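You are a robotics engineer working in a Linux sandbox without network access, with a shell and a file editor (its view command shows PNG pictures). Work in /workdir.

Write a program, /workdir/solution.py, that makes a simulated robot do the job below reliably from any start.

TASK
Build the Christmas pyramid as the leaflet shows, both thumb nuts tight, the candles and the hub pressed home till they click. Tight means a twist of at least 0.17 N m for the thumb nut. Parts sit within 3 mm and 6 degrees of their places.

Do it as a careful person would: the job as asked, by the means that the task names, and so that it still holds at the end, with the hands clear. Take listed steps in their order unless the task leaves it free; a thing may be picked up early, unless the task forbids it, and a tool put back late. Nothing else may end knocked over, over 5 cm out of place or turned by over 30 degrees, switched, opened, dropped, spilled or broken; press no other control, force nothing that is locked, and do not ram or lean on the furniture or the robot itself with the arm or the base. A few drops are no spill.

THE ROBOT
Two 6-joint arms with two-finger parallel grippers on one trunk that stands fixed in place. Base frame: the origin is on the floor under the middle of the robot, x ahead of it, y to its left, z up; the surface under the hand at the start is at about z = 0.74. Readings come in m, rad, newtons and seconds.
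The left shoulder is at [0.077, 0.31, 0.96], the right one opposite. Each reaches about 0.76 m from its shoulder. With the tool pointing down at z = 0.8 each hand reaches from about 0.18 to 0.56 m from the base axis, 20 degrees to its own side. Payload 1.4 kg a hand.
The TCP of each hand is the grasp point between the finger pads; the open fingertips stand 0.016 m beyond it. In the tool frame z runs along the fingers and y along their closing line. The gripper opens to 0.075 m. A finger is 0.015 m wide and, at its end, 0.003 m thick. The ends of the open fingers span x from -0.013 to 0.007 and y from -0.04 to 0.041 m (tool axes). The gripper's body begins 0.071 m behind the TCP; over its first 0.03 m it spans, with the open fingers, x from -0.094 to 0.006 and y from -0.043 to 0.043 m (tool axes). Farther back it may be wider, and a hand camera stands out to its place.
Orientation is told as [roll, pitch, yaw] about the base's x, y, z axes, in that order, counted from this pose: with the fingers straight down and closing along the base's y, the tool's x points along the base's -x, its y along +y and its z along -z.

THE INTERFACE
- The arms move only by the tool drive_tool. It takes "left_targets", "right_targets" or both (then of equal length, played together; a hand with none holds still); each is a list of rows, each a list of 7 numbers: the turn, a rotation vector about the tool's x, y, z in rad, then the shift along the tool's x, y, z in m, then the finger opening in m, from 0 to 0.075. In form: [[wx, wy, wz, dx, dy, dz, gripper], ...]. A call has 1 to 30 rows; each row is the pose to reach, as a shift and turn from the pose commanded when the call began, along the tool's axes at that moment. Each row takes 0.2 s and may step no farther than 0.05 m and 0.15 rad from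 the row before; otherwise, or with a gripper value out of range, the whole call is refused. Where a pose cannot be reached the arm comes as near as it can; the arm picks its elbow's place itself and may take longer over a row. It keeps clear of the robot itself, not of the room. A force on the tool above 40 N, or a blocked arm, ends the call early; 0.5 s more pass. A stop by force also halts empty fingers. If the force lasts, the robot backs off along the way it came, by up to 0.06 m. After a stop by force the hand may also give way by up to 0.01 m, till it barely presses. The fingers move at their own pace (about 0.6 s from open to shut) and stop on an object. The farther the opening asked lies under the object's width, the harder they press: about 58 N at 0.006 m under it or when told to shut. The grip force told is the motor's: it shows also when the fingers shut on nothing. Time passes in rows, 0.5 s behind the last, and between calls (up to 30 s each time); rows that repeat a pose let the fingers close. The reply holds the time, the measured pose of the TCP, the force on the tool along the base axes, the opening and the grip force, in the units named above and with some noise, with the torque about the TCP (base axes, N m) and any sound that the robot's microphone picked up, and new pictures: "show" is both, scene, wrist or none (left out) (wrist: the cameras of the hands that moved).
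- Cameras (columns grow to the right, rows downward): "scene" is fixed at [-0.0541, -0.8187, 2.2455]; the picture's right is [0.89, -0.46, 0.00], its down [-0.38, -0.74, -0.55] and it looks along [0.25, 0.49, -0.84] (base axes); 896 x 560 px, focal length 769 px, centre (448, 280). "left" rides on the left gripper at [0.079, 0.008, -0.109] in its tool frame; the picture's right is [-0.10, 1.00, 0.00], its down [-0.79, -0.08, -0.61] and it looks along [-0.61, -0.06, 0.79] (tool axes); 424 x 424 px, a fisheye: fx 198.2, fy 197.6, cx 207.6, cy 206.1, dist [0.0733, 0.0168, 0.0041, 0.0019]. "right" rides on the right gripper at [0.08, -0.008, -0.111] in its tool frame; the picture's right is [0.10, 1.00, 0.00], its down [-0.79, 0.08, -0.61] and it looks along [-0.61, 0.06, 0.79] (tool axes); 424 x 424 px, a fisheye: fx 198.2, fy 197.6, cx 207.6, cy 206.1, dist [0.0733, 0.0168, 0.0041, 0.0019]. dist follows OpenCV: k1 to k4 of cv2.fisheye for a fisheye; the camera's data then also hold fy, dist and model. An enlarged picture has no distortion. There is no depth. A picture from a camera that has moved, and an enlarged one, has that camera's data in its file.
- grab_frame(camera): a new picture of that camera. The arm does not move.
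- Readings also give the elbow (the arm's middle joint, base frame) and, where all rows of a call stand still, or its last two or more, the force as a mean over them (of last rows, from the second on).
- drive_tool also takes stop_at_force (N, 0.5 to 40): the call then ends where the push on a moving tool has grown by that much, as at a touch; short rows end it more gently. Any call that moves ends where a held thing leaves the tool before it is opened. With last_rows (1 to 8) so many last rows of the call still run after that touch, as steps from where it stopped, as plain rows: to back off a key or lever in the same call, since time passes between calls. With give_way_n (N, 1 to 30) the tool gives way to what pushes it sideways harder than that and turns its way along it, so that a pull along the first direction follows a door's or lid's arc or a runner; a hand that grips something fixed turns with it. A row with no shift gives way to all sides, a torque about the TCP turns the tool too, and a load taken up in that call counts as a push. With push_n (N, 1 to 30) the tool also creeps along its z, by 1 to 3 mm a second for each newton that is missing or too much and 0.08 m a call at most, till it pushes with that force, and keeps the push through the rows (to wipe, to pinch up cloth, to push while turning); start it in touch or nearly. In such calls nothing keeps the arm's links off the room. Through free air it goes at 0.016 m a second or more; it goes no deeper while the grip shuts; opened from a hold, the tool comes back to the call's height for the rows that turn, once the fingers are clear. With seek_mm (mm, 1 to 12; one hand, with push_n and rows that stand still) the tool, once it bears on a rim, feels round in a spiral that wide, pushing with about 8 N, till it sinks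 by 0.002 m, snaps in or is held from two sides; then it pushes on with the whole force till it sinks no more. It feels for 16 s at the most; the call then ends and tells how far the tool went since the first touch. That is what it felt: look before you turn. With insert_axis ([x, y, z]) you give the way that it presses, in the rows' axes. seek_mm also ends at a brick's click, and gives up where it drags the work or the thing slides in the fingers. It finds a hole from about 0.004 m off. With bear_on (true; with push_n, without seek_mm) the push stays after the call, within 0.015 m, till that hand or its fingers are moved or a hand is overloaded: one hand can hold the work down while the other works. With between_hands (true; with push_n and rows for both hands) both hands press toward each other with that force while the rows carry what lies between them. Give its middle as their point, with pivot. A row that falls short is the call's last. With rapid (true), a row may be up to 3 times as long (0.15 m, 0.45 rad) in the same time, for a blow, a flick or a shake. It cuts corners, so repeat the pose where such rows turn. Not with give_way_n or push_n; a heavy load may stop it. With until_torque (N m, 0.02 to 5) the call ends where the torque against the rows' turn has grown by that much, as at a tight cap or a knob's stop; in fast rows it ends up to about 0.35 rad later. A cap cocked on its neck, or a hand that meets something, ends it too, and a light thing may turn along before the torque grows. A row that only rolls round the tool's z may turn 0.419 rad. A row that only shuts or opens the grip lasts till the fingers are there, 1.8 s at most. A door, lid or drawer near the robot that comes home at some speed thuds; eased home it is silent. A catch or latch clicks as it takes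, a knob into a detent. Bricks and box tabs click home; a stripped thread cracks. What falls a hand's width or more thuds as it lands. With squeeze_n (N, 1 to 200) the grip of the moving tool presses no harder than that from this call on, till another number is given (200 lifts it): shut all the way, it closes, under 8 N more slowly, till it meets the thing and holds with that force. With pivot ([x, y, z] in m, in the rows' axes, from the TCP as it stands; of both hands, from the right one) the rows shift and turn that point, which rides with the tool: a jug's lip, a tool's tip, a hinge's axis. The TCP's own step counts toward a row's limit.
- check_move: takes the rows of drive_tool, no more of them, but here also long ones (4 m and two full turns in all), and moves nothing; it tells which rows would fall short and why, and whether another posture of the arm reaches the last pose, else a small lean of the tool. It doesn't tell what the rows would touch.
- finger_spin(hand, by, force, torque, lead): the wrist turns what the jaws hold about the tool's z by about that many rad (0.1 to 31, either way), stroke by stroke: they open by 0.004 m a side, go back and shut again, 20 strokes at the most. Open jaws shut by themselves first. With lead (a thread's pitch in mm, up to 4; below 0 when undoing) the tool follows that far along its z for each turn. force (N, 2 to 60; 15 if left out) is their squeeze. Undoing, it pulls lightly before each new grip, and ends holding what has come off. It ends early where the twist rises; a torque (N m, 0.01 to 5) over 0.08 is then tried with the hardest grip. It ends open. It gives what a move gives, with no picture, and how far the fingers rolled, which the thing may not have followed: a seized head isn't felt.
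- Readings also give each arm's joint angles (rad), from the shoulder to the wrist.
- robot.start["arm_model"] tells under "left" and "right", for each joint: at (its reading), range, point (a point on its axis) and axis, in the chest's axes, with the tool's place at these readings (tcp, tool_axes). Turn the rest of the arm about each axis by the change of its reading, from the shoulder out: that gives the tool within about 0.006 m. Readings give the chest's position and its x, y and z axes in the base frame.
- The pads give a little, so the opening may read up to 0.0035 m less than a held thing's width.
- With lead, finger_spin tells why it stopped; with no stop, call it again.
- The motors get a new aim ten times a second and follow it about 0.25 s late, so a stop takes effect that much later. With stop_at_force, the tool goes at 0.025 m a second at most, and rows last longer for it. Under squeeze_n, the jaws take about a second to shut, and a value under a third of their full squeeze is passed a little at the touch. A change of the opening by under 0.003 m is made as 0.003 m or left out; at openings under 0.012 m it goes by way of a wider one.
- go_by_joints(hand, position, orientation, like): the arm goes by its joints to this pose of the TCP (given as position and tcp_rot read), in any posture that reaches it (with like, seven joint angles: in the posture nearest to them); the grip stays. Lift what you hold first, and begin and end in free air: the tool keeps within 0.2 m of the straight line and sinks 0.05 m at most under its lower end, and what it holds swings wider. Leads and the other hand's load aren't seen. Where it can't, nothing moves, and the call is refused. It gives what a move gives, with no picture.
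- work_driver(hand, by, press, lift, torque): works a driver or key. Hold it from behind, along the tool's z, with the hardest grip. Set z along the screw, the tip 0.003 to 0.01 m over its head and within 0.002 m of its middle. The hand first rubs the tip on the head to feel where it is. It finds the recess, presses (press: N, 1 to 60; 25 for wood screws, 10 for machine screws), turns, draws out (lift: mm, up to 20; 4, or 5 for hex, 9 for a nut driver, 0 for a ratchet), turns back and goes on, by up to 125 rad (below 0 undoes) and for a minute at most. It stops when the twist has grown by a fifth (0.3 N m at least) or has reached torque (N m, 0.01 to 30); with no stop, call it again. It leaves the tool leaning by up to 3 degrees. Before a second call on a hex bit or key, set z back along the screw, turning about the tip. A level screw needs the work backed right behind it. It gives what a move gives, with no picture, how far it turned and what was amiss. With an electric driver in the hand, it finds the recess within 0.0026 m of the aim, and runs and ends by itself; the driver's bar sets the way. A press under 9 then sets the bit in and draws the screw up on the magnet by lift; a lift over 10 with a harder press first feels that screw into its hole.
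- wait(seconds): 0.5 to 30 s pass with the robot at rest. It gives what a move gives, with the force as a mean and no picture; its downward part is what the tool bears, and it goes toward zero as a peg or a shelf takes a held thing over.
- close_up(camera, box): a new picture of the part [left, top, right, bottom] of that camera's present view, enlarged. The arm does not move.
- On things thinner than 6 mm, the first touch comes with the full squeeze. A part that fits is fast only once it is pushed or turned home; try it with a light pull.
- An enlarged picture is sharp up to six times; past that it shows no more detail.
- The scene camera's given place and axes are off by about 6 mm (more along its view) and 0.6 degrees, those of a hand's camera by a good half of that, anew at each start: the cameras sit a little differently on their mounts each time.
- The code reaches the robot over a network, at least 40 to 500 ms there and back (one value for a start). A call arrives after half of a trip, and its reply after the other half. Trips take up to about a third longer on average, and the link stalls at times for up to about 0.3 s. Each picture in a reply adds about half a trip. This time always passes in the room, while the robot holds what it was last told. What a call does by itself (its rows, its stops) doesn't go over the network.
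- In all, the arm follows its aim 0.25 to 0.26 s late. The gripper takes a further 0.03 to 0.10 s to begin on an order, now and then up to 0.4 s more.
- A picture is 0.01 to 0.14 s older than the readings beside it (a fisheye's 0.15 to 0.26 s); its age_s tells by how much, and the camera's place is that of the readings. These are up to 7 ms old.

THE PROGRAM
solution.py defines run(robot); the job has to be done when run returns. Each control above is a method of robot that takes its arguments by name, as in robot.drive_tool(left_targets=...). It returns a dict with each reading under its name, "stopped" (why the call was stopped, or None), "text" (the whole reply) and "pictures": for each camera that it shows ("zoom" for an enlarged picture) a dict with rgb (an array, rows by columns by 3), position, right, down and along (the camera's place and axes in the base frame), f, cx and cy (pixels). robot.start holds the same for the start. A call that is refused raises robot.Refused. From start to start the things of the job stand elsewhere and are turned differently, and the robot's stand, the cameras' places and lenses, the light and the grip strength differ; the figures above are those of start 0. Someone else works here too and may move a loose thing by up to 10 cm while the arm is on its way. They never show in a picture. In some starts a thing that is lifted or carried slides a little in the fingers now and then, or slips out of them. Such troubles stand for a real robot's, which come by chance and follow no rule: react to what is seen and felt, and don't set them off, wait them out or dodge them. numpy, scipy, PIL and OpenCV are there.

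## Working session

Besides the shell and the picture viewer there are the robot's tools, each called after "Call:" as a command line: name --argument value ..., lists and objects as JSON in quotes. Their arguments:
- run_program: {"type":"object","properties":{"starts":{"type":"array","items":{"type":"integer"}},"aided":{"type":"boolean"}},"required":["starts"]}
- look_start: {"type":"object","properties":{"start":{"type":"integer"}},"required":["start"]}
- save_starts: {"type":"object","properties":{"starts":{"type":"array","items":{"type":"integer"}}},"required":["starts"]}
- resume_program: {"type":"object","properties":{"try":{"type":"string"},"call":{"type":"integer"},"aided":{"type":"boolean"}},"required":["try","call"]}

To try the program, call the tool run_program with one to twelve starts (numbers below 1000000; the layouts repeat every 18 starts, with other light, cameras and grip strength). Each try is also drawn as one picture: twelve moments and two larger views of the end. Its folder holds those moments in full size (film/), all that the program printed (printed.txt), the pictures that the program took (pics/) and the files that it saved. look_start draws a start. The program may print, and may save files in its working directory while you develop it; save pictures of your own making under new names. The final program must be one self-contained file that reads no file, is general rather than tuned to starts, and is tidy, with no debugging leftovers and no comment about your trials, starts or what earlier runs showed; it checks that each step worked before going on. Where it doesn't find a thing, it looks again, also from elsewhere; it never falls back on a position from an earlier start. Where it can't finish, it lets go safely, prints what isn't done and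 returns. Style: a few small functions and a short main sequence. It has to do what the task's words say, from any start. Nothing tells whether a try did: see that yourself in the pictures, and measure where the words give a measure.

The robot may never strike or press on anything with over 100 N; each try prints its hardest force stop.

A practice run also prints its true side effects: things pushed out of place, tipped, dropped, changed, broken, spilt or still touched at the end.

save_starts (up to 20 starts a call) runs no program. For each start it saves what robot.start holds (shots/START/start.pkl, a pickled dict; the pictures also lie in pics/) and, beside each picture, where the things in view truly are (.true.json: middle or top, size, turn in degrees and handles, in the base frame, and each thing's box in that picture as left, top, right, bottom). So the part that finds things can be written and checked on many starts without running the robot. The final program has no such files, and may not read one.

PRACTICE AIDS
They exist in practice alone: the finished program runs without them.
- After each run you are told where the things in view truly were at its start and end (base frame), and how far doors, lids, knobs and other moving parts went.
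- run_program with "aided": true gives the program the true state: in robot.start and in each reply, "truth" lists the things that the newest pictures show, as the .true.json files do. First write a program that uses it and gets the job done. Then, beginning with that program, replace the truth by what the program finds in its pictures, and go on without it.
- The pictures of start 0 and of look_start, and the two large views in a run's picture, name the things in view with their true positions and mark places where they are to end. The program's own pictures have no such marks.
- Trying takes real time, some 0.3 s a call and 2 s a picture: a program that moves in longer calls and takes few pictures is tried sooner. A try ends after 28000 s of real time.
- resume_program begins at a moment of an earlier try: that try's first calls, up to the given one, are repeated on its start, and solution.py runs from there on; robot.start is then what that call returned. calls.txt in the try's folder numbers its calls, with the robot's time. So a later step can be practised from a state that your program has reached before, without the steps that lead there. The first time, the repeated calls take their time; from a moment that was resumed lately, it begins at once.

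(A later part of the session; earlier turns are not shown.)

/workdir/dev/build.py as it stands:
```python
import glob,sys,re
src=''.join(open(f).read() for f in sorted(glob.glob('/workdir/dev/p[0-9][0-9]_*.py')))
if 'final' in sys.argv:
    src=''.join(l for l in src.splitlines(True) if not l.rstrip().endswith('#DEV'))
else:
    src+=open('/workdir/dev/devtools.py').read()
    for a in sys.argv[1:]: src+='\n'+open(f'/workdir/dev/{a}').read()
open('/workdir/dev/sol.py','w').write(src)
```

```bash
cd /workdir/dev; python3 build.py && cp sol.py ../solution.py; rm -rf old36; mkdir old36; cp p*.py old36/
```

```text
(no output)
```

Call:
run_program --starts '[76,77,78,81,82,83,84,85,86,87,88,89]'

```text
start 76: the program ran to its end; ended at 1498 s after 857 calls; force stops 0; side effects: none; picture: runs/036_start76/film.png
truly, at the start (base frame, m): pyramid base middle [0.51, 0.023, 0.802], turned 84.0 degrees; turntable middle [0.495, 0.391, 0.807], turned -122.0 degrees; column middle [0.502, 0.198, 0.789], turned -86.0 degrees; column middle [0.568, 0.202, 0.789], turned -86.0 degrees; cross bar middle [0.335, 0.379, 0.745], turned 5.0 degrees; vane middle [0.332, -0.137, 0.762], turned -22.0 degrees; vane middle [0.35, -0.264, 0.762], turned -88.0 degrees; vane middle [0.415, -0.16, 0.762], turned -88.0 degrees; vane middle [0.418, -0.262, 0.762], turned -88.0 degrees; vane middle [0.483, -0.158, 0.762], turned -88.0 degrees; vane middle [0.485, -0.26, 0.762], turned -88.0 degrees; thumb nut middle [0.577, -0.169, 0.768], turned -175.0 degrees; battery candle middle [0.424, 0.293, 0.776], turned -86.0 degrees; thumb nut middle [0.534, -0.18, 0.768], turned 26.0 degrees; battery candle middle [0.429, 0.213, 0.776], turned -86.0 degrees;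 vane hub middle [0.582, -0.264, 0.781], turned -23.0 degrees
truly, at the end (base frame, m): pyramid base middle [0.353, 0.046, 0.802], turned 74.0 degrees; turntable middle [0.352, 0.046, 0.825], turned -103.0 degrees; column middle [0.369, 0.105, 0.799], turned -126.0 degrees; column middle [0.336, -0.014, 0.799], turned -140.0 degrees; cross bar middle [0.352, 0.047, 0.847], turned -106.0 degrees; vane middle [0.396, 0.004, 0.903], turned -44.0 degrees; vane middle [0.309, 0.089, 0.903], turned 136.0 degrees; vane middle [0.411, 0.062, 0.903], turned 15.0 degrees; vane middle [0.294, 0.03, 0.903], turned -164.0 degrees; vane middle [0.368, 0.105, 0.903], turned 76.0 degrees; vane middle [0.337, -0.013, 0.903], turned -105.0 degrees; thumb nut middle [0.369, 0.106, 0.864], turned 3.0 degrees; battery candle middle [0.412, 0.029, 0.791], turned -28.0 degrees; thumb nut middle [0.336, -0.014, 0.864], turned -155.0 degrees; battery candle middle [0.293, 0.063, 0.791], turned 128.0 degrees; vane hub middle [0.352, 0.046, 0.905], turned -164.0 degrees
The pyramid is built.

start 77: the program ran to its end; ended at 1358 s after 879 calls; force stops 0; side effects: none; picture: runs/036_start77/film.png
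truly, at the start (base frame, m): pyramid base middle [0.458, 0.014, 0.802], turned 159.0 degrees; turntable middle [0.531, 0.308, 0.813], turned -83.0 degrees; column middle [0.506, 0.199, 0.789], turned -83.0 degrees; column middle [0.571, 0.207, 0.789], turned -83.0 degrees; cross bar middle [0.333, 0.246, 0.761], turned 65.0 degrees; vane middle [0.356, -0.187, 0.762], turned -97.0 degrees; vane middle [0.344, -0.289, 0.762], turned -97.0 degrees; vane middle [0.423, -0.195, 0.762], turned -97.0 degrees; vane middle [0.411, -0.296, 0.762], turned -97.0 degrees; vane middle [0.491, -0.203, 0.762], turned -97.0 degrees; vane middle [0.479, -0.304, 0.762], turned -97.0 degrees; thumb nut middle [0.588, -0.216, 0.768], turned 27.0 degrees; battery candle middle [0.422, 0.29, 0.776], turned -83.0 degrees; thumb nut middle [0.534, -0.251, 0.768], turned -77.0 degrees; battery candle middle [0.432, 0.211, 0.776], turned -83.0 degrees; vane hub middle [0.604, -0.326, 0.775], turned 32.0 degrees
truly, at the end (base frame, m): pyramid base middle [0.359, -0.005, 0.802], turned -107.0 degrees; turntable middle [0.359, -0.005, 0.825], turned 88.0 degrees; column middle [0.377, 0.054, 0.799], turned -114.0 degrees; column middle [0.341, -0.064, 0.799], turned -112.0 degrees; cross bar middle [0.358, -0.004, 0.847], turned -107.0 degrees; vane middle [0.318, 0.039, 0.903], turned 133.0 degrees; vane middle [0.4, -0.05, 0.903], turned -47.0 degrees; vane middle [0.377, 0.052, 0.903], turned 73.0 degrees; vane middle [0.341, -0.063, 0.903], turned -107.0 degrees; vane middle [0.418, 0.008, 0.903], turned 13.0 degrees; vane middle [0.3, -0.019, 0.903], turned -167.0 degrees; thumb nut middle [0.377, 0.054, 0.864], turned -149.0 degrees; battery candle middle [0.418, -0.024, 0.791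], turned -123.0 degrees; thumb nut middle [0.341, -0.065, 0.864], turned 92.0 degrees; battery candle middle [0.3, 0.013, 0.791], turned 136.0 degrees; vane hub middle [0.359, -0.005, 0.905], turned 13.0 degrees
The pyramid is built.

start 78: the program ran to its end; ended at 2093 s after 1226 calls; force stops 0; side effects: none; picture: runs/036_start78/film.png
truly, at the start (base frame, m): pyramid base middle [0.452, 0.12, 0.802], turned 150.0 degrees; turntable middle [0.573, 0.395, 0.813], turned -90.0 degrees; column middle [0.536, 0.29, 0.789], turned -90.0 degrees; column middle [0.602, 0.291, 0.789], turned -90.0 degrees; cross bar middle [0.391, 0.458, 0.76], turned 68.0 degrees; vane middle [0.397, -0.075, 0.762], turned -94.0 degrees; vane middle [0.39, -0.177, 0.762], turned -94.0 degrees; vane middle [0.465, -0.08, 0.762], turned -94.0 degrees; vane middle [0.458, -0.182, 0.762], turned -94.0 degrees; vane middle [0.533, -0.085, 0.762], turned -94.0 degrees; vane middle [0.525, -0.186, 0.762], turned -94.0 degrees; thumb nut middle [0.632, 0.004, 0.752], turned -37.0 degrees; battery candle middle [0.463, 0.39, 0.776], turned -90.0 degrees; thumb nut middle [0.672, -0.142, 0.752], turned 54.0 degrees; battery candle middle [0.464, 0.31, 0.776], turned -90.0 degrees; vane hub middle [0.652, -0.193, 0.775], turned -165.0 degrees
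truly, at the end (base frame, m): pyramid base middle [0.407, 0.066, 0.802], turned 73.0 degrees; turntable middle [0.407, 0.066, 0.825], turned 97.0 degrees; column middle [0.425, 0.125, 0.799], turned -134.0 degrees; column middle [0.389, 0.007, 0.799], turned -133.0 degrees; cross bar middle [0.407, 0.067, 0.847], turned -107.0 degrees; vane middle [0.36, 0.104, 0.903], turned 141.0 degrees; vane middle [0.454, 0.028, 0.903], turned -39.0 degrees; vane middle [0.417, 0.125, 0.903], turned 81.0 degrees; vane middle [0.398, 0.006, 0.903], turned -99.0 degrees; vane middle [0.464, 0.087, 0.903], turned 21.0 degrees; vane middle [0.351, 0.044, 0.903], turned -159.0 degrees; thumb nut middle [0.389, 0.007, 0.864], turned 125.0 degrees; battery candle middle [0.348, 0.084, 0.791], turned 82.0 degrees; thumb nut middle [0.425, 0.125, 0.864], turned -130.0 degrees; battery candle middle [0.467, 0.048, 0.791], turned -73.0 degrees; vane hub middle [0.407, 0.066, 0.905], turned -159.0 degrees
Setback: the candle is not seen where it should be.
Setback: the nut is not seen where it should be.
Setback: the nut is not seen where it should be.
Setback: the right hand was stopped: stopped in row 5 (right hand): the held thing left the tool; the commanded pose is now the measured one.
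The pyramid is built.

start 81: the program ran to its end; ended at 1537 s after 894 calls; force stops 0; side effects: none; picture: runs/036_start81/film.png
truly, at the start (base frame, m): pyramid base middle [0.478, 0.098, 0.802], turned 94.0 degrees; turntable middle [0.535, 0.355, 0.813], turned -90.0 degrees; column middle [0.497, 0.25, 0.789], turned -90.0 degrees; column middle [0.563, 0.25, 0.789], turned -90.0 degrees; cross bar middle [0.367, 0.43, 0.758], turned 73.0 degrees; vane middle [0.349, -0.116, 0.762], turned -91.0 degrees; vane middle [0.329, -0.305, 0.751], turned 14.0 degrees; vane middle [0.417, -0.117, 0.762], turned -91.0 degrees; vane middle [0.415, -0.219, 0.762], turned -91.0 degrees; vane middle [0.485, -0.119, 0.762], turned -91.0 degrees; vane middle [0.483, -0.221, 0.762], turned -91.0 degrees; thumb nut middle [0.577, -0.116, 0.768], turned 141.0 degrees; battery candle middle [0.425, 0.35, 0.776], turned -90.0 degrees; thumb nut middle [0.558, -0.157, 0.768], turned -91.0 degrees; battery candle middle [0.425, 0.27, 0.776], turned -90.0 degrees; vane hub middle [0.553, -0.228, 0.781], turned -91.0 degrees
truly, at the end (base frame, m): pyramid base middle [0.347, 0.03, 0.802], turned 72.0 degrees; turntable middle [0.347, 0.03, 0.825], turned 1.0 degrees; column middle [0.366, 0.089, 0.799], turned -135.0 degrees; column middle [0.329, -0.03, 0.799], turned -127.0 degrees; cross bar middle [0.346, 0.03, 0.847], turned -108.0 degrees; vane middle [0.376, 0.083, 0.903], turned 62.0 degrees; vane middle [0.378, -0.022, 0.903], turned -58.0 degrees; vane middle [0.407, 0.031, 0.903], turned 2.0 degrees; vane middle [0.286, 0.028, 0.903], turned -178.0 degrees; vane middle [0.315, 0.081, 0.903], turned 122.0 degrees; vane middle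 [0.318, -0.024, 0.903], turned -118.0 degrees; thumb nut middle [0.328, -0.029, 0.864], turned -72.0 degrees; battery candle middle [0.406, 0.011, 0.791], turned -61.0 degrees; thumb nut middle [0.366, 0.089, 0.864], turned 92.0 degrees; battery candle middle [0.288, 0.049, 0.791], turned 136.0 degrees; vane hub middle [0.347, 0.03, 0.905], turned 122.0 degrees
The pyramid is built.

start 82: the program ran to its end; ended at 1812 s after 912 calls; force stops 0; side effects: none; picture: runs/036_start82/film.png
truly, at the start (base frame, m): pyramid base middle [0.403, 0.032, 0.802], turned -3.0 degrees; turntable middle [0.531, 0.304, 0.813], turned -92.0 degrees; column middle [0.49, 0.2, 0.789], turned -92.0 degrees; column middle [0.556, 0.199, 0.789], turned -92.0 degrees; cross bar middle [0.332, 0.231, 0.761], turned -108.0 degrees; vane middle [0.355, -0.153, 0.762], turned -90.0 degrees; vane middle [0.364, -0.275, 0.762], turned -89.0 degrees; vane middle [0.43, -0.171, 0.762], turned -89.0 degrees; vane middle [0.432, -0.273, 0.762], turned -89.0 degrees; vane middle [0.497, -0.169, 0.762], turned -89.0 degrees; vane middle [0.5, -0.271, 0.762], turned -89.0 degrees; thumb nut middle [0.587, -0.117, 0.768], turned -67.0 degrees; battery candle middle [0.421, 0.302, 0.776], turned -92.0 degrees; thumb nut middle [0.596, -0.17, 0.768], turned -53.0 degrees; battery candle middle [0.419, 0.222, 0.776], turned -92.0 degrees; vane hub middle [0.574, -0.313, 0.781], turned -144.0 degrees
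truly, at the end (base frame, m): pyramid base middle [0.363, 0.031, 0.802], turned 69.0 degrees; turntable middle [0.363, 0.031, 0.825], turned -57.0 degrees; column middle [0.385, 0.089, 0.799], turned -144.0 degrees; column middle [0.341, -0.026, 0.799], turned -119.0 degrees; cross bar middle [0.363, 0.032, 0.847], turned 69.0 degrees; vane middle [0.395, -0.02, 0.903], turned -58.0 degrees; vane middle [0.302, 0.029, 0.903], turned -178.0 degrees; vane middle [0.423, 0.033, 0.903], turned 2.0 degrees; vane middle [0.331, 0.082, 0.903], turned 122.0 degrees; vane middle [0.391, 0.085, 0.903], turned 62.0 degrees; vane middle [0.335, -0.022, 0.903], turned -118.0 degrees; thumb nut middle [0.341, -0.027, 0.864], turned 84.0 degrees; battery candle middle [0.421, 0.009, 0.791], turned -150.0 degrees; thumb nut middle [0.386, 0.089, 0.864], turned 116.0 degrees; battery candle middle [0.305, 0.053, 0.791], turned 129.0 degrees; vane hub middle [0.363, 0.031, 0.905], turned 2.0 degrees
The pyramid is built.

start 83: the program ran to its end; ended at 1178 s after 790 calls; force stops 0; side effects: none; picture: runs/036_start83/film.png
truly, at the start (base frame, m): pyramid base middle [0.52, -0.014, 0.802], turned 86.0 degrees; turntable middle [0.469, 0.341, 0.808], turned -84.0 degrees; column middle [0.497, 0.15, 0.789], turned -90.0 degrees; column middle [0.563, 0.15, 0.789], turned -90.0 degrees; cross bar middle [0.386, 0.193, 0.761], turned -87.0 degrees; vane middle [0.372, -0.217, 0.762], turned -96.0 degrees; vane middle [0.333, -0.336, 0.762], turned -36.0 degrees; vane middle [0.44, -0.224, 0.762], turned -96.0 degrees; vane middle [0.429, -0.325, 0.762], turned -96.0 degrees; vane middle [0.507, -0.231, 0.762], turned -96.0 degrees; vane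 middle [0.497, -0.332, 0.762], turned -96.0 degrees; thumb nut middle [0.581, -0.153, 0.753], turned 171.0 degrees; battery candle middle [0.425, 0.25, 0.776], turned -90.0 degrees; thumb nut middle [0.563, -0.286, 0.768], turned 20.0 degrees; battery candle middle [0.425, 0.17, 0.776], turned -90.0 degrees; vane hub middle [0.586, -0.357, 0.781], turned 38.0 degrees
truly, at the end (base frame, m): pyramid base middle [0.357, -0.021, 0.802], turned 80.0 degrees; turntable middle [0.357, -0.022, 0.825], turned 125.0 degrees; column middle [0.368, 0.039, 0.799], turned -118.0 degrees; column middle [0.347, -0.082, 0.799], turned -108.0 degrees; cross bar middle [0.357, -0.021, 0.847], turned -100.0 degrees; vane middle [0.372, -0.217, 0.762], turned -96.0 degrees; vane middle [0.333, -0.336, 0.762], turned -36.0 degrees; vane middle [0.44, -0.224, 0.762], turned -96.0 degrees; vane middle [0.429, -0.325, 0.762], turned -96.0 degrees; vane middle [0.507, -0.231, 0.762], turned -96.0 degrees; vane middle [0.497, -0.332, 0.762], turned -96.0 degrees; thumb nut middle [0.373, -0.539, 0.753], turned -129.0 degrees; battery candle middle [0.418, -0.032, 0.791], turned -140.0 degrees; thumb nut middle [0.346, -0.082, 0.864], turned -168.0 degrees; battery candle middle [0.296, -0.01, 0.791], turned -135.0 degrees; vane hub middle [0.586, -0.357, 0.781], turned 38.0 degrees
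Setback: the left hand was stopped: stopped in row 6 (left hand): the held thing left the tool; the commanded pose is now the measured one.
Setback: the nut is not seen where it should be.
Setback: the nut is not where it was.
Setback: no hand can take the nut where it lies.
Setback: no hand can take the nut where it lies.
Setback: the nut is not where it was.
Not done: nut, hub, vane

start 84: the program ran to its end; ended at 1759 s after 956 calls; force stops 0; side effects: none; picture: runs/036_start84/film.png
truly, at the start (base frame, m): pyramid base middle [0.449, -0.071, 0.802], turned 16.0 degrees; turntable middle [0.519, 0.295, 0.807], turned 89.0 degrees; column middle [0.547, 0.1, 0.789], turned -90.0 degrees; column middle [0.613, 0.1, 0.789], turned -90.0 degrees; cross bar middle [0.416, 0.26, 0.761], turned -89.0 degrees; vane middle [0.4, -0.222, 0.762], turned -15.0 degrees; vane middle [0.411, -0.35, 0.762], turned -93.0 degrees; vane middle [0.483, -0.251, 0.762], turned -93.0 degrees; vane middle [0.479, -0.353, 0.762], turned -93.0 degrees; vane middle [0.551, -0.254, 0.762], turned -93.0 degrees; vane middle [0.547, -0.356, 0.762], turned -93.0 degrees; thumb nut middle [0.635, -0.21, 0.768], turned -175.0 degrees; battery candle middle [0.475, 0.2, 0.776], turned -90.0 degrees; thumb nut middle [0.64, -0.27, 0.768], turned 71.0 degrees; battery candle middle [0.475, 0.12, 0.776], turned -90.0 degrees; vane hub middle [0.623, -0.4, 0.781], turned -118.0 degrees
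truly, at the end (base frame, m): pyramid base middle [0.403, -0.022, 0.802], turned 67.0 degrees; turntable middle [0.403, -0.022, 0.825], turned 99.0 degrees; column middle [0.428, 0.035, 0.799], turned -118.0 degrees; column middle [0.379, -0.079, 0.799], turned -120.0 degrees; cross bar middle [0.403, -0.022, 0.847], turned -113.0 degrees; vane middle [0.343, -0.015, 0.903], turned 174.0 degrees; vane middle [0.438, 0.027, 0.903], turned 54.0 degrees; vane middle [0.463, -0.028, 0.903], turned -6.0 degrees; vane middle [0.378, 0.033, 0.903], turned 114.0 degrees; vane middle [0.427, -0.077, 0.903], turned -66.0 degrees; vane middle [0.367, -0.071, 0.903], turned -126.0 degrees; thumb nut middle [0.428, 0.035, 0.864], turned 22.0 degrees; battery candle middle [0.46, -0.046, 0.791], turned -138.0 degrees; thumb nut middle [0.379, -0.079, 0.864], turned 36.0 degrees; battery candle middle [0.346, 0.003, 0.791], turned -165.0 degrees; vane hub middle [0.403, -0.022, 0.905], turned -6.0 degrees
Setback: the left hand was stopped: stopped in row 1 (right hand): the held thing left the tool; the commanded pose is now the measured one.
The pyramid is built.

start 85: the program ran to its end; ended at 1579 s after 1046 calls; force stops 0; side effects: none; picture: runs/036_start85/film.png
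truly, at the start (base frame, m): pyramid base middle [0.436, -0.073, 0.802], turned -82.0 degrees; turntable middle [0.463, 0.201, 0.813], turned -89.0 degrees; column middle [0.427, 0.095, 0.789], turned -89.0 degrees; column middle [0.493, 0.096, 0.789], turned -89.0 degrees; cross bar middle [0.315, 0.253, 0.761], turned -178.0 degrees; vane middle [0.232, -0.234, 0.751], turned -100.0 degrees; vane middle [0.269, -0.35, 0.754], turned -4.0 degrees; vane middle [0.367, -0.27, 0.762], turned -90.0 degrees; vane middle [0.367, -0.372, 0.762], turned -90.0 degrees; vane middle [0.435, -0.27, 0.762], turned -90.0 degrees; vane middle [0.435, -0.372, 0.762], turned -90.0 degrees; thumb nut middle [0.488, -0.153, 0.752], turned -1.0 degrees; battery candle middle [0.353, 0.194, 0.776], turned -89.0 degrees; thumb nut middle [0.508, -0.307, 0.768], turned -90.0 degrees; battery candle middle [0.354, 0.114, 0.776], turned -89.0 degrees; vane hub middle [0.519, -0.417, 0.781], turned 70.0 degrees
truly, at the end (base frame, m): pyramid base middle [0.335, -0.058, 0.802], turned -110.0 degrees; turntable middle [0.335, -0.058, 0.825], turned 174.0 degrees; column middle [0.356, 0.0, 0.799], turned -129.0 degrees; column middle [0.314, -0.117, 0.799], turned -163.0 degrees; cross bar middle [0.335, -0.058, 0.847], turned 70.0 degrees; vane middle [0.31, -0.003, 0.903], turned 114.0 degrees; vane middle [0.395, -0.064, 0.903], turned -6.0 degrees; vane middle [0.36, -0.113, 0.903], turned -66.0 degrees; vane middle [0.3, -0.107, 0.903], turned -126.0 degrees; vane middle [0.275, -0.052, 0.903], turned 174.0 degrees; vane middle [0.371, -0.009, 0.903], turned 54.0 degrees; thumb nut middle [0.314, -0.116, 0.864], turned -45.0 degrees; battery candle middle [0.394, -0.08, 0.791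], turned -126.0 degrees; thumb nut middle [0.357, 0.0, 0.864], turned 113.0 degrees; battery candle middle [0.277, -0.037, 0.791], turned -155.0 degrees; vane hub middle [0.335, -0.058, 0.905], turned 114.0 degrees
Setback: the left hand was stopped: stopped in row 1 (right hand): the held thing left the tool; the commanded pose is now the measured one.
Setback: the left hand was stopped: stopped in row 1 (right hand): the held thing left the tool; the commanded pose is now the measured one.
Setback: the vane is not seen where it should be.
The pyramid is built.

start 86: the program ran to its end; ended at 1484 s after 956 calls; force stops 0; side effects: none; picture: runs/036_start86/film.png
truly, at the start (base frame, m): pyramid base middle [0.491, 0.032, 0.802], turned -10.0 degrees; turntable middle [0.61, 0.392, 0.807], turned -119.0 degrees; column middle [0.547, 0.2, 0.789], turned -90.0 degrees; column middle [0.613, 0.2, 0.789], turned -90.0 degrees; cross bar middle [0.392, 0.244, 0.761], turned -122.0 degrees; vane middle [0.398, -0.148, 0.762], turned -97.0 degrees; vane middle [0.386, -0.25, 0.762], turned -97.0 degrees; vane middle [0.465, -0.156, 0.762], turned -97.0 degrees; vane middle [0.453, -0.257, 0.762], turned -97.0 degrees; vane middle [0.533, -0.164, 0.762], turned -97.0 degrees; vane middle [0.521, -0.265, 0.762], turned -97.0 degrees; thumb nut middle [0.685, -0.155, 0.752], turned -7.0 degrees; battery candle middle [0.475, 0.3, 0.776], turned -90.0 degrees; thumb nut middle [0.596, -0.172, 0.768], turned -163.0 degrees; battery candle middle [0.475, 0.22, 0.776], turned -90.0 degrees; vane hub middle [0.642, -0.32, 0.775], turned 6.0 degrees
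truly, at the end (base frame, m): pyramid base middle [0.398, 0.001, 0.802], turned -104.0 degrees; turntable middle [0.398, 0.001, 0.825], turned 11.0 degrees; column middle [0.412, 0.061, 0.799], turned -115.0 degrees; column middle [0.383, -0.059, 0.799], turned -112.0 degrees; cross bar middle [0.397, 0.002, 0.847], turned 76.0 degrees; vane middle [0.35, 0.039, 0.903], turned 141.0 degrees; vane middle [0.445, -0.036, 0.903], turned -39.0 degrees; vane middle [0.407, 0.061, 0.903], turned 81.0 degrees; vane middle [0.389, -0.059, 0.903], turned -99.0 degrees; vane middle [0.454, 0.023, 0.903], turned 21.0 degrees; vane middle [0.341, -0.021, 0.903], turned -159.0 degrees; thumb nut middle [0.413, 0.061, 0.864], turned -46.0 degrees; battery candle middle [0.458, -0.014, 0.791], turned -128.0 degrees; thumb nut middle [0.383, -0.059, 0.864], turned -16.0 degrees; battery candle middle [0.338, 0.016, 0.791], turned 70.0 degrees; vane hub middle [0.398, 0.001, 0.905], turned -39.0 degrees
Setback: the left hand was stopped: stopped in row 1 (right hand): the held thing left the tool; the commanded pose is now the measured one.
The pyramid is built.

start 87: the program ran to its end; ended at 1431 s after 904 calls; force stops 0; side effects: none; picture: runs/036_start87/film.png
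truly, at the start (base frame, m): pyramid base middle [0.501, 0.07, 0.802], turned -21.0 degrees; turntable middle [0.535, 0.355, 0.813], turned -90.0 degrees; column middle [0.497, 0.25, 0.789], turned -90.0 degrees; column middle [0.563, 0.25, 0.789], turned -90.0 degrees; cross bar middle [0.334, 0.354, 0.761], turned -84.0 degrees; vane middle [0.337, -0.074, 0.762], turned -123.0 degrees; vane middle [0.349, -0.222, 0.762], turned -90.0 degrees; vane middle [0.417, -0.12, 0.762], turned -90.0 degrees; vane middle [0.417, -0.222, 0.762], turned -90.0 degrees; vane middle [0.485, -0.12, 0.762], turned -90.0 degrees; vane middle [0.485, -0.222, 0.762], turned -90.0 degrees; thumb nut middle [0.589, -0.289, 0.753], turned -32.0 degrees; battery candle middle [0.425, 0.35, 0.776], turned -90.0 degrees; thumb nut middle [0.637, -0.148, 0.752], turned 14.0 degrees; battery candle middle [0.425, 0.27, 0.776], turned -90.0 degrees; vane hub middle [0.555, -0.228, 0.781], turned -90.0 degrees
truly, at the end (base frame, m): pyramid base middle [0.349, 0.054, 0.802], turned -105.0 degrees; turntable middle [0.348, 0.054, 0.825], turned 117.0 degrees; column middle [0.333, -0.006, 0.799], turned -133.0 degrees; cross bar middle [0.348, 0.054, 0.847], turned 75.0 degrees; vane middle [0.398, 0.02, 0.903], turned -35.0 degrees; vane middle [0.403, 0.08, 0.903], turned 25.0 degrees; vane middle [0.298, 0.088, 0.903], turned 145.0 degrees; vane middle [0.344, -0.006, 0.903], turned -95.0 degrees; vane middle [0.353, 0.114, 0.903], turned 85.0 degrees; vane middle [0.293, 0.028, 0.903], turned -155.0 degrees; thumb nut middle [0.365, 0.114, 0.864], turned -123.0 degrees; battery candle middle [0.408, 0.038, 0.791], turned -41.0 degrees; thumb nut middle [0.332, -0.006, 0.864],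 turned 175.0 degrees; battery candle middle [0.289, 0.071, 0.791], turned 130.0 degrees; vane hub middle [0.348, 0.054, 0.905], turned -155.0 degrees; parts board middle [0.455, 0.31, 0.748], turned -90.0 degrees
The pyramid is built.

start 88: the program ran to its end; ended at 1796 s after 951 calls; force stops 0; side effects: none; picture: runs/036_start88/film.png
truly, at the start (base frame, m): pyramid base middle [0.49, 0.089, 0.802], turned -177.0 degrees; turntable middle [0.585, 0.405, 0.813], turned -90.0 degrees; column middle [0.547, 0.3, 0.789], turned -90.0 degrees; column middle [0.613, 0.3, 0.789], turned -90.0 degrees; cross bar middle [0.4, 0.424, 0.761], turned -67.0 degrees; vane middle [0.381, -0.099, 0.762], turned -87.0 degrees; vane middle [0.386, -0.201, 0.762], turned -87.0 degrees; vane middle [0.449, -0.095, 0.762], turned -87.0 degrees; vane middle [0.454, -0.197, 0.762], turned -87.0 degrees; vane middle [0.517, -0.092, 0.762], turned -87.0 degrees; vane middle [0.522, -0.194, 0.762], turned -87.0 degrees; thumb nut middle [0.679, -0.063, 0.753], turned 72.0 degrees; battery candle middle [0.475, 0.4, 0.776], turned -90.0 degrees; thumb nut middle [0.612, -0.128, 0.768], turned 74.0 degrees; battery candle middle [0.475, 0.32, 0.776], turned -90.0 degrees; vane hub middle [0.627, -0.226, 0.781], turned -140.0 degrees
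truly, at the end (base frame, m): pyramid base middle [0.39, 0.056, 0.802], turned -106.0 degrees; turntable middle [0.39, 0.056, 0.825], turned 97.0 degrees; column middle [0.406, 0.115, 0.799], turned -128.0 degrees; column middle [0.373, -0.004, 0.799], turned -143.0 degrees; cross bar middle [0.389, 0.057, 0.847], turned -106.0 degrees; vane middle [0.342, 0.093, 0.903], turned 141.0 degrees; vane middle [0.437, 0.018, 0.903], turned -39.0 degrees; vane middle [0.399, 0.115, 0.903], turned 81.0 degrees; vane middle [0.381, -0.004, 0.903], turned -99.0 degrees; vane middle [0.446, 0.078, 0.903], turned 21.0 degrees; vane middle [0.333, 0.033, 0.903], turned -159.0 degrees; thumb nut middle [0.373, -0.004, 0.864], turned 97.0 degrees; battery candle middle [0.449, 0.039, 0.791], turned -156.0 degrees; thumb nut middle [0.406, 0.115, 0.864], turned -115.0 degrees; battery candle middle [0.33, 0.073, 0.791], turned 90.0 degrees; vane hub middle [0.389, 0.056, 0.905], turned 141.0 degrees
Setback: the nut is not seen where it should be.
The pyramid is built.

start 89: the program ran to its end; ended at 1620 s after 912 calls; force stops 0; side effects: none; picture: runs/036_start89/film.png
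truly, at the start (base frame, m): pyramid base middle [0.454, 0.009, 0.802], turned 112.0 degrees; turntable middle [0.509, 0.395, 0.807], turned 73.0 degrees; column middle [0.467, 0.201, 0.789], turned -89.0 degrees; column middle [0.533, 0.202, 0.789], turned -89.0 degrees; cross bar middle [0.321, 0.259, 0.761], turned -89.0 degrees; vane middle [0.302, -0.186, 0.762], turned -90.0 degrees; vane middle [0.303, -0.288, 0.762], turned -90.0 degrees; vane middle [0.37, -0.186, 0.762], turned -90.0 degrees; vane middle [0.371, -0.288, 0.762], turned -90.0 degrees; vane middle [0.438, -0.185, 0.762], turned -90.0 degrees; vane middle [0.439, -0.287, 0.762], turned -90.0 degrees; thumb nut middle [0.585, -0.103, 0.753], turned 133.0 degrees; battery candle middle [0.394, 0.3, 0.776], turned -89.0 degrees; thumb nut middle [0.498, -0.179, 0.768], turned 165.0 degrees; battery candle middle [0.395, 0.22, 0.776], turned -89.0 degrees; vane hub middle [0.564, -0.311, 0.776], turned -11.0 degrees
truly, at the end (base frame, m): pyramid base middle [0.377, -0.006, 0.802], turned 74.0 degrees; turntable middle [0.376, -0.006, 0.825], turned 134.0 degrees; column middle [0.394, 0.053, 0.799], turned -140.0 degrees; column middle [0.36, -0.066, 0.799], turned -119.0 degrees; cross bar middle [0.376, -0.006, 0.847], turned -106.0 degrees; vane middle [0.407, 0.046, 0.903], turned 60.0 degrees; vane middle [0.346, -0.058, 0.903], turned -120.0 degrees; vane middle [0.406, -0.059, 0.903], turned -60.0 degrees; vane middle [0.316, -0.005, 0.903], turned 180.0 degrees; vane middle [0.437, -0.006, 0.903], turned 0.0 degrees; vane middle [0.347, 0.047, 0.903], turned 120.0 degrees; thumb nut middle [0.394, 0.054, 0.864], turned -30.0 degrees; battery candle middle [0.436, -0.023, 0.791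], turned -140.0 degrees; thumb nut middle [0.36, -0.065, 0.864], turned -22.0 degrees; battery candle middle [0.317, 0.011, 0.791], turned 102.0 degrees; vane hub middle [0.376, -0.006, 0.905], turned -120.0 degrees
The pyramid is built.
```

```bash
cd /workdir/runs; cat /workdir/dev/tr.sh; W=230 bash /workdir/dev/tr.sh 036_start83 45 1
```

```text
# usage: tr.sh rundir [context lines] [which trouble numbers...]
f=$1/dev.log; n=${2:-10}; shift; shift
for k in "$@"; do l=$(grep -n TROUBLE $f | sed -n ${k}p | cut -d: -f1); echo "== $f trouble $k"; head -$l $f | grep -v "  miss" | tail -$n | cut -c1-${W:-230}; done
== 036_start83/dev.log trouble 1
257   drive l 5  at [559.  149.6 829.2] aim-at [ 2.7   0.31 -3.06] F [-5.3, 0.6, 0.7] w 30.9 0.0 
257 grasp error (2.3 -0.2 -0.7 mm | 0.1 0.4 0.2 deg)
258   drive l 2 {'squeeze_n': 40} at [558.9 149.1 829.6] aim-at [1.3  0.17 1.54] F [-2.2, 1.3, -0.9] w 18.1 32.3 
260   drive l 7  at [559.9 148.9 859.3] aim-at [ 3.17 -0.55 13.11] F [-0.7, 0.1, -3.5] w 18.1 33.0 
260 see v049 colu 0.86/93 s1.2 d0.9/1.3
260 in hand (-1.9 -0.3 1.0 mm | -0.5 0.7 -0.5 deg)
260 put cost 0.8969954685106141
260 put column [-0.6   0.36 -0.72  0.51  0.86 -0.    0.61 -0.37 -0.7 ]
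260 travel left 0 [4. 4.]
264   drive l 16  at [349.5 -86.2 962.7] aim-at [-0.42 -1.74 12.79] F [0.9, 0.0, -2.5] w 18.1 32.4 
264 see v050 base 0.81/110 s3.7 d3.4/0.5 | turn 0.88/170 s1.0 d0.4/0.1 | cand 0.85/45 s1.3 d0.2/1.0 | colu 0.88/69 s0.8 d0.2/0.4
266   drive l 4  at [351.4 -85.4 958.8] aim-at [1.49 0.85 4.38] F [1.0, -4.9, 0.6] w 18.1 32.5 
266 see v051 base 0.82/103 s1.6 d0.4/0.1 | turn 0.88/166 s0.7 d0.1/0.0 | cand 0.83/43 s1.4 d0.2/0.4 | colu 0.88/75 s0.8 d0.2/0.2
266 hover [-1.01 -1.01  8.12]
268   drive l 11  at [352.4 -84.3 944.7] aim-at [  0.59   1.   -10.93] F [-0.2, -0.1, 2.6] w 18.1 32.5 
268 PECK column 0.0 [-0.02 -0.1  -4.52]
270   drive l 6  at [350.6 -83.7 937.5] aim-at [ -9.06  11.5  -20.79] F [-0.7, 0.2, 2.0] w 18.1 32.7 
270 see v052 base 0.83/100 s2.6 d1.6/0.3 | turn 0.86/173 s1.2 d0.2/0.1 | cand 0.85/45 s0.7 d0.1/0.6 | colu 0.88/70 s0.5 d0.1/0.1
270   nudged [ -0.99   1.08 -11.94]
271   drive l 4  at [349.5 -85.2 926.8] aim-at [-0.6  -0.05 -5.01] F [0.9, -1.5, 1.3] w 18.1 32.2 
271 see v053 base 0.85/99 s3.4 d1.6/0.1 | turn 0.83/185 s0.9 d0.1/0.0 | colu 0.83/36 s2.3 d0.2/1.0 | cand 0.84/42 s0.8 d0.0/0.2 | colu 0.88/72 s0.6 d0.1/0.1
271 lowered (0.6 0.9 84.7 mm | 0.5 -0.0 0.0 deg)
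275   drive l 15  at [349.  -86.8 855.2] aim-at [-1.63  2.78 -7.88] F [2.6, -2.6, 2.0] w 18.1 32.9 
275 see v054 base 0.72/114 s2.1 d1.6/0.1 | turn 0.80/168 s1.4 d0.2/0.1 | colu 0.80/85 s3.2 d0.5/0.5 | cand 0.83/61 s1.1 d0.2/0.6 | cand 0.83/36 s0.2 d0.0/0.0 | colu 0.84/72 s1.0 d0.0/0.2
275 lowered (-0.0 -0.9 13.2 mm | -0.1 0.1 0.4 deg)
277   drive l 5  at [349.1 -87.2 842.3] aim-at [-3.87  1.41 -9.76] F [-0.4, 0.6, 4.2] w 18.1 32.9 
277 see v055 base 0.73/132 s0.9 d0.4/0.0 | turn 0.80/158 s0.9 d0.1/0.0 | colu 0.79/84 s2.1 d0.3/0.4 | cand 0.82/65 s1.7 d0.3/0.2 | cand 0.88/33 s0.4 d0.1/0.0 | colu 0.84/65 s0.8 d0.1/0.4
277 lowered (0.0 -1.2 0.3 mm | -0.0 -0.3 0.2 deg)
278   drive l 2  at [349.9 -86.1 841.9] aim-at [-0.15 -2.15  2.45] F [-0.4, 0.4, -0.6] w 28.0 0.0 
280   drive l 7  at [330.7 -76.5 869.1] aim-at [-3.57  3.66  2.58] F [3.0, -3.7, -1.8] w 28.0 0.0 
280 see v056 base 0.70/115 s1.0 d0.6/0.1 | turn 0.80/175 s1.0 d0.1/0.1 | colu 0.82/91 s1.4 d0.3/0.2 | cand 0.81/65 s1.0 d0.2/0.3 | cand 0.80/51 s0.4 d0.1/0.2 | colu 0.85/90 s1.3 d0.3/1.2
280 JUDGE column (0.3 -1.3 0.3 mm | 1.2 -0.0 0.3 deg) True
280 LEFT column True False
280 SAVED call 193 column
280 plan bar left 1.43 (50.0 0.0 14.0 mm | 180.0 -0.0 0.0 deg) 
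280 travel left 3 [4. 4.]
288   drive l 24  at [383.3 242.9 834.8] aim-at [-3.27  0.74 -5.22] F [0.2, 0.1, 1.3] w 35.0 0.0 
288 see v057 bar 0.90/127 s1.7 d1.0/0.3
290   drive l 9  at [381.2 244.1 789.8] aim-at [-1.63  2.51 -5.  ] F [0.6, -0.3, 2.1] w 35.0 0.0 
290 see v058 bar 0.83/116 s1.0 d0.5/0.2
292   drive l 4  at [380.2 243.8 775.1] aim-at [-1.05  2.45 -4.41] F [-2.5, 1.7, 2.9] w 35.0 0.1 
292 grasp error (0.4 -1.7 0.9 mm | 0.5 0.2 -0.0 deg)
293   drive l 2 {'squeeze_n': 40} at [380.5 244.1 775.4] aim-at [ 1.03 -0.81  0.97] F [0.2, -1.2, 0.5] w 23.2 36.1 
295   drive l 7  at [383.6 242.7 807.5] aim-at [ 2.26 -0.87  6.23] F [0.5, -0.7, -0.4] w 0.0 42.2 stopped in row 6 (left hand): the held thing left the tool; the commanded pose is now the measured one stopped in row 6 (left hand):
295 TROUBLE the left hand was stopped: stopped in row 6 (left hand): the held thing left the tool; the commanded pose is now the measured one 
```

```bash
cd /workdir/runs; for s in 84 86; do echo == $s; W=230 bash /workdir/dev/tr.sh 036_start$s 22 1; done; echo == 85;  W=230 bash /workdir/dev/tr.sh 036_start85 16 1 2 3
```

```text
== 84
== 036_start84/dev.log trouble 1
708   drive l 2  at [403.   33.2 879. ] aim-at [-2.16 -0.09  5.47] F [6.4, -6.6, -0.7] w 23.8 51.5 
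708 TW 1 40.3 0.16 0.06 [  0.67 -22.88  13.99   0.33  -5.87 -22.15]
709   drive l 2  at [403.1  33.9 878. ] aim-at [ 0.26 -0.65  2.88] F [-2.2, 0.9, -1.0] w 38.9 0.1 
716   drive l 32  at [405.3  31.9 878.9] aim-at [-0.02 -0.79  7.07] F [0.9, -1.3, -0.1] w 38.9 0.1 
717   drive l 32  at [403.7  31.7 879.5] aim-at [ 1.58 -0.59  6.47] F [7.4, -4.6, 0.0] w 38.9 0.0 
717 see v089 base 0.80/109 s1.4 d0.6/3.2 | turn 0.82/129 s3.7 d0.7/0.3 | colu 0.59/31 s3.8 d0.3/0.5 | bar 0.89/98 s3.4 d0.5/0.2 | cand 0.85/83 s1.1 d0.1/0.1 | cand 0.90/13 s2.9 d0.3/0.2 | nut 0.81/138 s0.9 d0.2/0.1
719   drive l 4  at [409.2  31.6 880.1] aim-at [0.76 1.09 6.46] F [4.1, -2.5, 0.0] w 38.9 0.0 
721   drive l 2 {'squeeze_n': 60} at [409.1  32.  879.6] aim-at [ 0.52 -0.33  2.32] F [0.5, -1.0, 0.7] w 23.4 50.8 
722   drive l 2  at [411.5  32.3 878.8] aim-at [-2.25  3.96 -4.31] F [-2.4, 2.2, 0.1] w 23.4 50.4 
722 TW 1 40.4 0.17 0.07 [ -3.16  11.03  -3.18  12.46   6.9  -27.47]
723   drive l 2  at [412.3  32.  878.7] aim-at [-2.99  4.36 -4.31] F [-3.4, 0.4, 0.1] w 23.4 50.9 
723 TW 1 40.6 0.19 0.09 [ -3.32  13.25  -6.69  18.41   5.57 -32.59]
724   drive l 2  at [411.3  31.4 878.5] aim-at [-3.44  2.83 -3.7 ] F [-5.9, 2.3, 0.6] w 23.4 51.2 
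724 TW 1 40.7 0.21 0.11 [ -2.38  14.2   -8.93  18.16  -2.44 -35.54]
725   drive l 2  at [410.5  29.8 878.8] aim-at [-5.14  1.09 -3.72] F [-5.0, 3.6, 0.0] w 23.4 51.2 
725 TW 1 40.8 0.21 0.11 [  2.53  14.12  -8.    18.88  -5.05 -32.19]
726   drive l 2  at [411.4  28.9 878.9] aim-at [-7.02  0.96 -3.99] F [0.4, 0.3, 0.9] w 23.4 51.6 
726 TW 1 41.0 0.21 0.11 [  7.39  13.26  -6.1   21.5   -0.36 -37.13]
727   drive l 2  at [411.1  29.8 878.4] aim-at [-6.09  1.32 -3.96] F [-4.2, 3.3, 0.2] w 23.4 51.2 
727 TW 1 41.1 0.21 0.11 [  7.94  12.33  -5.27  19.58   5.18 -30.41]
729   drive l 2  at [411.9  29.4 878.9] aim-at [-7.71  0.76 -4.24] F [-0.4, 0.4, -0.1] w 23.4 51.1 stopped in row 1 (right hand): the held thing left the tool; the commanded pose is now the measured one stopped in row 1 (right han
729 TROUBLE the left hand was stopped: stopped in row 1 (right hand): the held thing left the tool; the commanded pose is now the measured one 
== 86
== 036_start86/dev.log trouble 1
959 TW 1 40.4 0.15 0.06 [  5.59  24.8  -25.68  22.25  -1.95 -21.84]
960   drive l 2  at [412.2  58.3 876.6] aim-at [-3.61 -0.57 -3.64] F [-3.7, 1.8, -0.3] w 23.3 50.3 
960 TW 1 40.6 0.21 0.12 [  4.54  20.83 -19.63  23.63  -0.99 -27.7 ]
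960   drive l 2  at [412.7  58.6 876.3] aim-at [-3.71  0.03 -3.54] F [-5.6, 3.2, 0.1] w 23.3 49.6 
960 TW 1 40.7 0.21 0.12 [  3.7   20.04 -18.61  23.51  -1.13 -30.63]
961   drive l 2  at [412.5  57.7 876. ] aim-at [-5.02 -1.03 -3.2 ] F [-9.5, 3.4, 0.1] w 23.3 50.4 
961 TW 1 40.8 0.30 0.21 [  7.88  17.42 -15.57  22.93  -0.82 -27.15]
962   drive l 2  at [412.3  57.2 875.9] aim-at [-5.15 -0.38 -3.64] F [-7.8, 6.1, -0.4] w 23.3 50.1 
962 TW 1 41.0 0.29 0.20 [ 10.4   20.16 -19.55  27.07   7.23 -32.66]
963   drive l 2  at [412.8  56.8 876. ] aim-at [-5.62  0.51 -3.98] F [-5.6, 4.4, -0.2] w 23.3 50.2 
963 TW 1 41.1 0.22 0.13 [  9.94  21.04 -19.38  29.56   7.88 -36.02]
964   drive l 2  at [413.   56.3 875.9] aim-at [-6.36  0.54 -3.84] F [-4.6, 2.7, -0.3] w 23.3 50.1 
964 TW 1 41.2 0.22 0.13 [ 11.77  18.67 -15.87  29.11   9.6  -33.7 ]
965   drive l 2  at [414.4  55.2 876. ] aim-at [-7.78  2.09 -4.14] F [3.7, -2.1, 1.2] w 23.3 50.0 
965 TW 1 41.3 0.31 0.21 [ 10.62  16.32  -9.86  31.66   9.45 -33.19]
965   drive l 2  at [414.2  55.4 875.5] aim-at [-7.79  2.03 -3.74] F [-6.9, 4.1, 0.7] w 23.3 50.2 
965 TW 1 41.5 0.23 0.13 [  9.79  16.86 -11.3   33.15   5.23 -35.9 ]
967   drive l 2  at [413.5  55.  875.8] aim-at [-8.53  0.55 -3.72] F [-4.4, 2.6, -0.3] w 23.3 50.3 
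967 TW 1 41.6 0.37 0.27 [ 10.39  18.13 -11.97  33.04  -4.86 -38.31]
967 TIGHT 0.36 0.1 41.60000000000013
969   drive l 2  at [415.4  55.2 876.1] aim-at [-1.32 -0.81  0.58] F [-0.8, 0.0, 0.8] w 23.3 49.8 stopped in row 1 (right hand): the held thing left the tool; the commanded pose is now the measured one stopped in row 1 (right hand
969 TROUBLE the left hand was stopped: stopped in row 1 (right hand): the held thing left the tool; the commanded pose is now the measured one 
== 85
== 036_start85/dev.log trouble 1
915   drive l 2  at [347.1  -0.3 880. ] aim-at [-3.59 -0.12 -4.98] F [-4.6, 4.1, 1.1] w 23.5 54.5 
915 TW 1 40.8 0.19 0.10 [  6.85  17.48  -7.94   9.3    1.86 -24.15]
916   drive l 2  at [347.3  -0.3 880.1] aim-at [-3.99 -0.01 -5.01] F [-2.6, 2.0, 0.6] w 23.5 54.0 
916 TW 1 41.0 0.21 0.12 [  8.48  16.98  -7.32   9.08   3.74 -29.04]
917   drive l 2  at [347.2  -0.1 880.1] aim-at [-3.82  0.26 -5.06] F [-5.6, 4.9, 0.8] w 23.5 54.0 
917 TW 1 41.1 0.24 0.15 [ 10.15  14.21  -3.53   6.22   9.22 -24.37]
918   drive l 2  at [347.2   0.1 880. ] aim-at [-3.97  0.32 -4.93] F [-4.6, 4.5, -0.5] w 23.5 53.9 
918 TW 1 41.2 0.24 0.15 [ 11.07  19.33 -12.15  14.99   9.91 -27.95]
919   drive l 2  at [346.9   0.4 880. ] aim-at [-4.    0.11 -4.84] F [-7.6, 7.8, -0.5] w 23.5 53.9 
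919 TW 1 41.3 0.27 0.18 [ 10.51  16.61  -7.49  10.26   6.61 -27.46]
919   drive l 2  at [346.9  -0.2 880.3] aim-at [-4.97  0.12 -4.87] F [0.2, 0.8, -0.3] w 23.5 53.5 
919 TW 1 41.5 0.18 0.09 [ 12.8   19.45 -11.6   16.81   7.15 -30.22]
920   drive l 2  at [346.6   0.7 880.2] aim-at [-4.47 -0.03 -4.87] F [-4.5, 5.5, -0.3] w 23.5 53.6 
920 TW 1 41.6 0.19 0.10 [ 12.52  15.76  -5.62   9.76   7.13 -28.94]
922   drive l 2  at [347.3   1.2 880.8] aim-at [-5.65 -0.5  -5.39] F [1.1, -1.8, 0.4] w 23.5 53.9 stopped in row 1 (right hand): the held thing left the tool; the commanded pose is now the measured one stopped in row 1 (right hand
922 TROUBLE the left hand was stopped: stopped in row 1 (right hand): the held thing left the tool; the commanded pose is now the measured one 
== 036_start85/dev.log trouble 2
916   drive l 2  at [347.3  -0.3 880.1] aim-at [-3.99 -0.01 -5.01] F [-2.6, 2.0, 0.6] w 23.5 54.0 
916 TW 1 41.0 0.21 0.12 [  8.48  16.98  -7.32   9.08   3.74 -29.04]
917   drive l 2  at [347.2  -0.1 880.1] aim-at [-3.82  0.26 -5.06] F [-5.6, 4.9, 0.8] w 23.5 54.0 
917 TW 1 41.1 0.24 0.15 [ 10.15  14.21  -3.53   6.22   9.22 -24.37]
918   drive l 2  at [347.2   0.1 880. ] aim-at [-3.97  0.32 -4.93] F [-4.6, 4.5, -0.5] w 23.5 53.9 
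918 TW 1 41.2 0.24 0.15 [ 11.07  19.33 -12.15  14.99   9.91 -27.95]
919   drive l 2  at [346.9   0.4 880. ] aim-at [-4.    0.11 -4.84] F [-7.6, 7.8, -0.5] w 23.5 53.9 
919 TW 1 41.3 0.27 0.18 [ 10.51  16.61  -7.49  10.26   6.61 -27.46]
919   drive l 2  at [346.9  -0.2 880.3] aim-at [-4.97  0.12 -4.87] F [0.2, 0.8, -0.3] w 23.5 53.5 
919 TW 1 41.5 0.18 0.09 [ 12.8   19.45 -11.6   16.81   7.15 -30.22]
920   drive l 2  at [346.6   0.7 880.2] aim-at [-4.47 -0.03 -4.87] F [-4.5, 5.5, -0.3] w 23.5 53.6 
920 TW 1 41.6 0.19 0.10 [ 12.52  15.76  -5.62   9.76   7.13 -28.94]
922   drive l 2  at [347.3   1.2 880.8] aim-at [-5.65 -0.5  -5.39] F [1.1, -1.8, 0.4] w 23.5 53.9 stopped in row 1 (right hand): the held thing left the tool; the commanded pose is now the measured one stopped in row 1 (right hand
922 TROUBLE the left hand was stopped: stopped in row 1 (right hand): the held thing left the tool; the commanded pose is now the measured one 
923   drive l 2  at [347.5   1.6 880.8] aim-at [ 0.21 -1.19  1.19] F [0.1, 0.3, -0.3] w 32.5 0.0 stopped in row 1 (right hand): the held thing left the tool; the commanded pose is now the measured one stopped in row 1 (right hand)
923 TROUBLE the left hand was stopped: stopped in row 1 (right hand): the held thing left the tool; the commanded pose is now the measured one 
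== 036_start85/dev.log trouble 3
1284   drive r 6  at [ 238.9 -331.9  778.2] aim-at [-1.06 -2.8  -1.88] F [0.5, -0.1, 1.5] w 20.0 0.0 
1284 see v171 vane 0.60/96 s2.3 d1.0/0.4
1286   drive r 4  at [ 235.8 -338.6  767.3] aim-at [-2.49 -3.72 -2.44] F [0.3, 1.1, 1.6] w 20.0 0.0 
1286 grasp error (0.5 0.9 -0.6 mm | 0.1 0.0 -0.0 deg)
1287   drive r 2 {'squeeze_n': 40} at [ 235.9 -338.1  767.4] aim-at [ 0.88 -0.69  0.23] F [1.9, -0.1, 0.4] w 8.1 39.9 
1288   drive r 7  at [ 236.3 -338.6  797.9] aim-at [4.01 0.32 3.81] F [0.0, -0.1, -0.9] w 8.1 39.0 
1288 see v172 vane 0.62/22 s1.9 d1.1/1.4
1288 in hand (-0.3 -0.1 -0.3 mm | -0.5 -0.8 1.1 deg)
1288 put cost inf
1288 meeting 2.69 [0.43 0.12 1.02] [ 0.58  0.54  2.03 -1.23  0.6  -0.38] [-0.02  0.34  1.86  0.59  0.38  1.36]
1288 HAND OVER (-0.0 0.0 -19.5 mm | 0.0 0.0 0.0 deg)
1288 travel right 6 [4. 4.]
1298   drive r 48  at [ 522.6   50.  1115.6] aim-at [-100.51   46.14 -101.94] F [4.7, 2.7, -0.7] w 8.1 39.8 
1302   drive r 48  at [ 422.2   96.8 1020.7] aim-at [-0.11 -0.66 -7.04] F [1.2, -0.8, 0.6] w 8.1 39.6 
1302 see v173 vane 0.53/24 s7.0 d2.3/0.6
1302 TROUBLE the vane is not seen where it should be 
```

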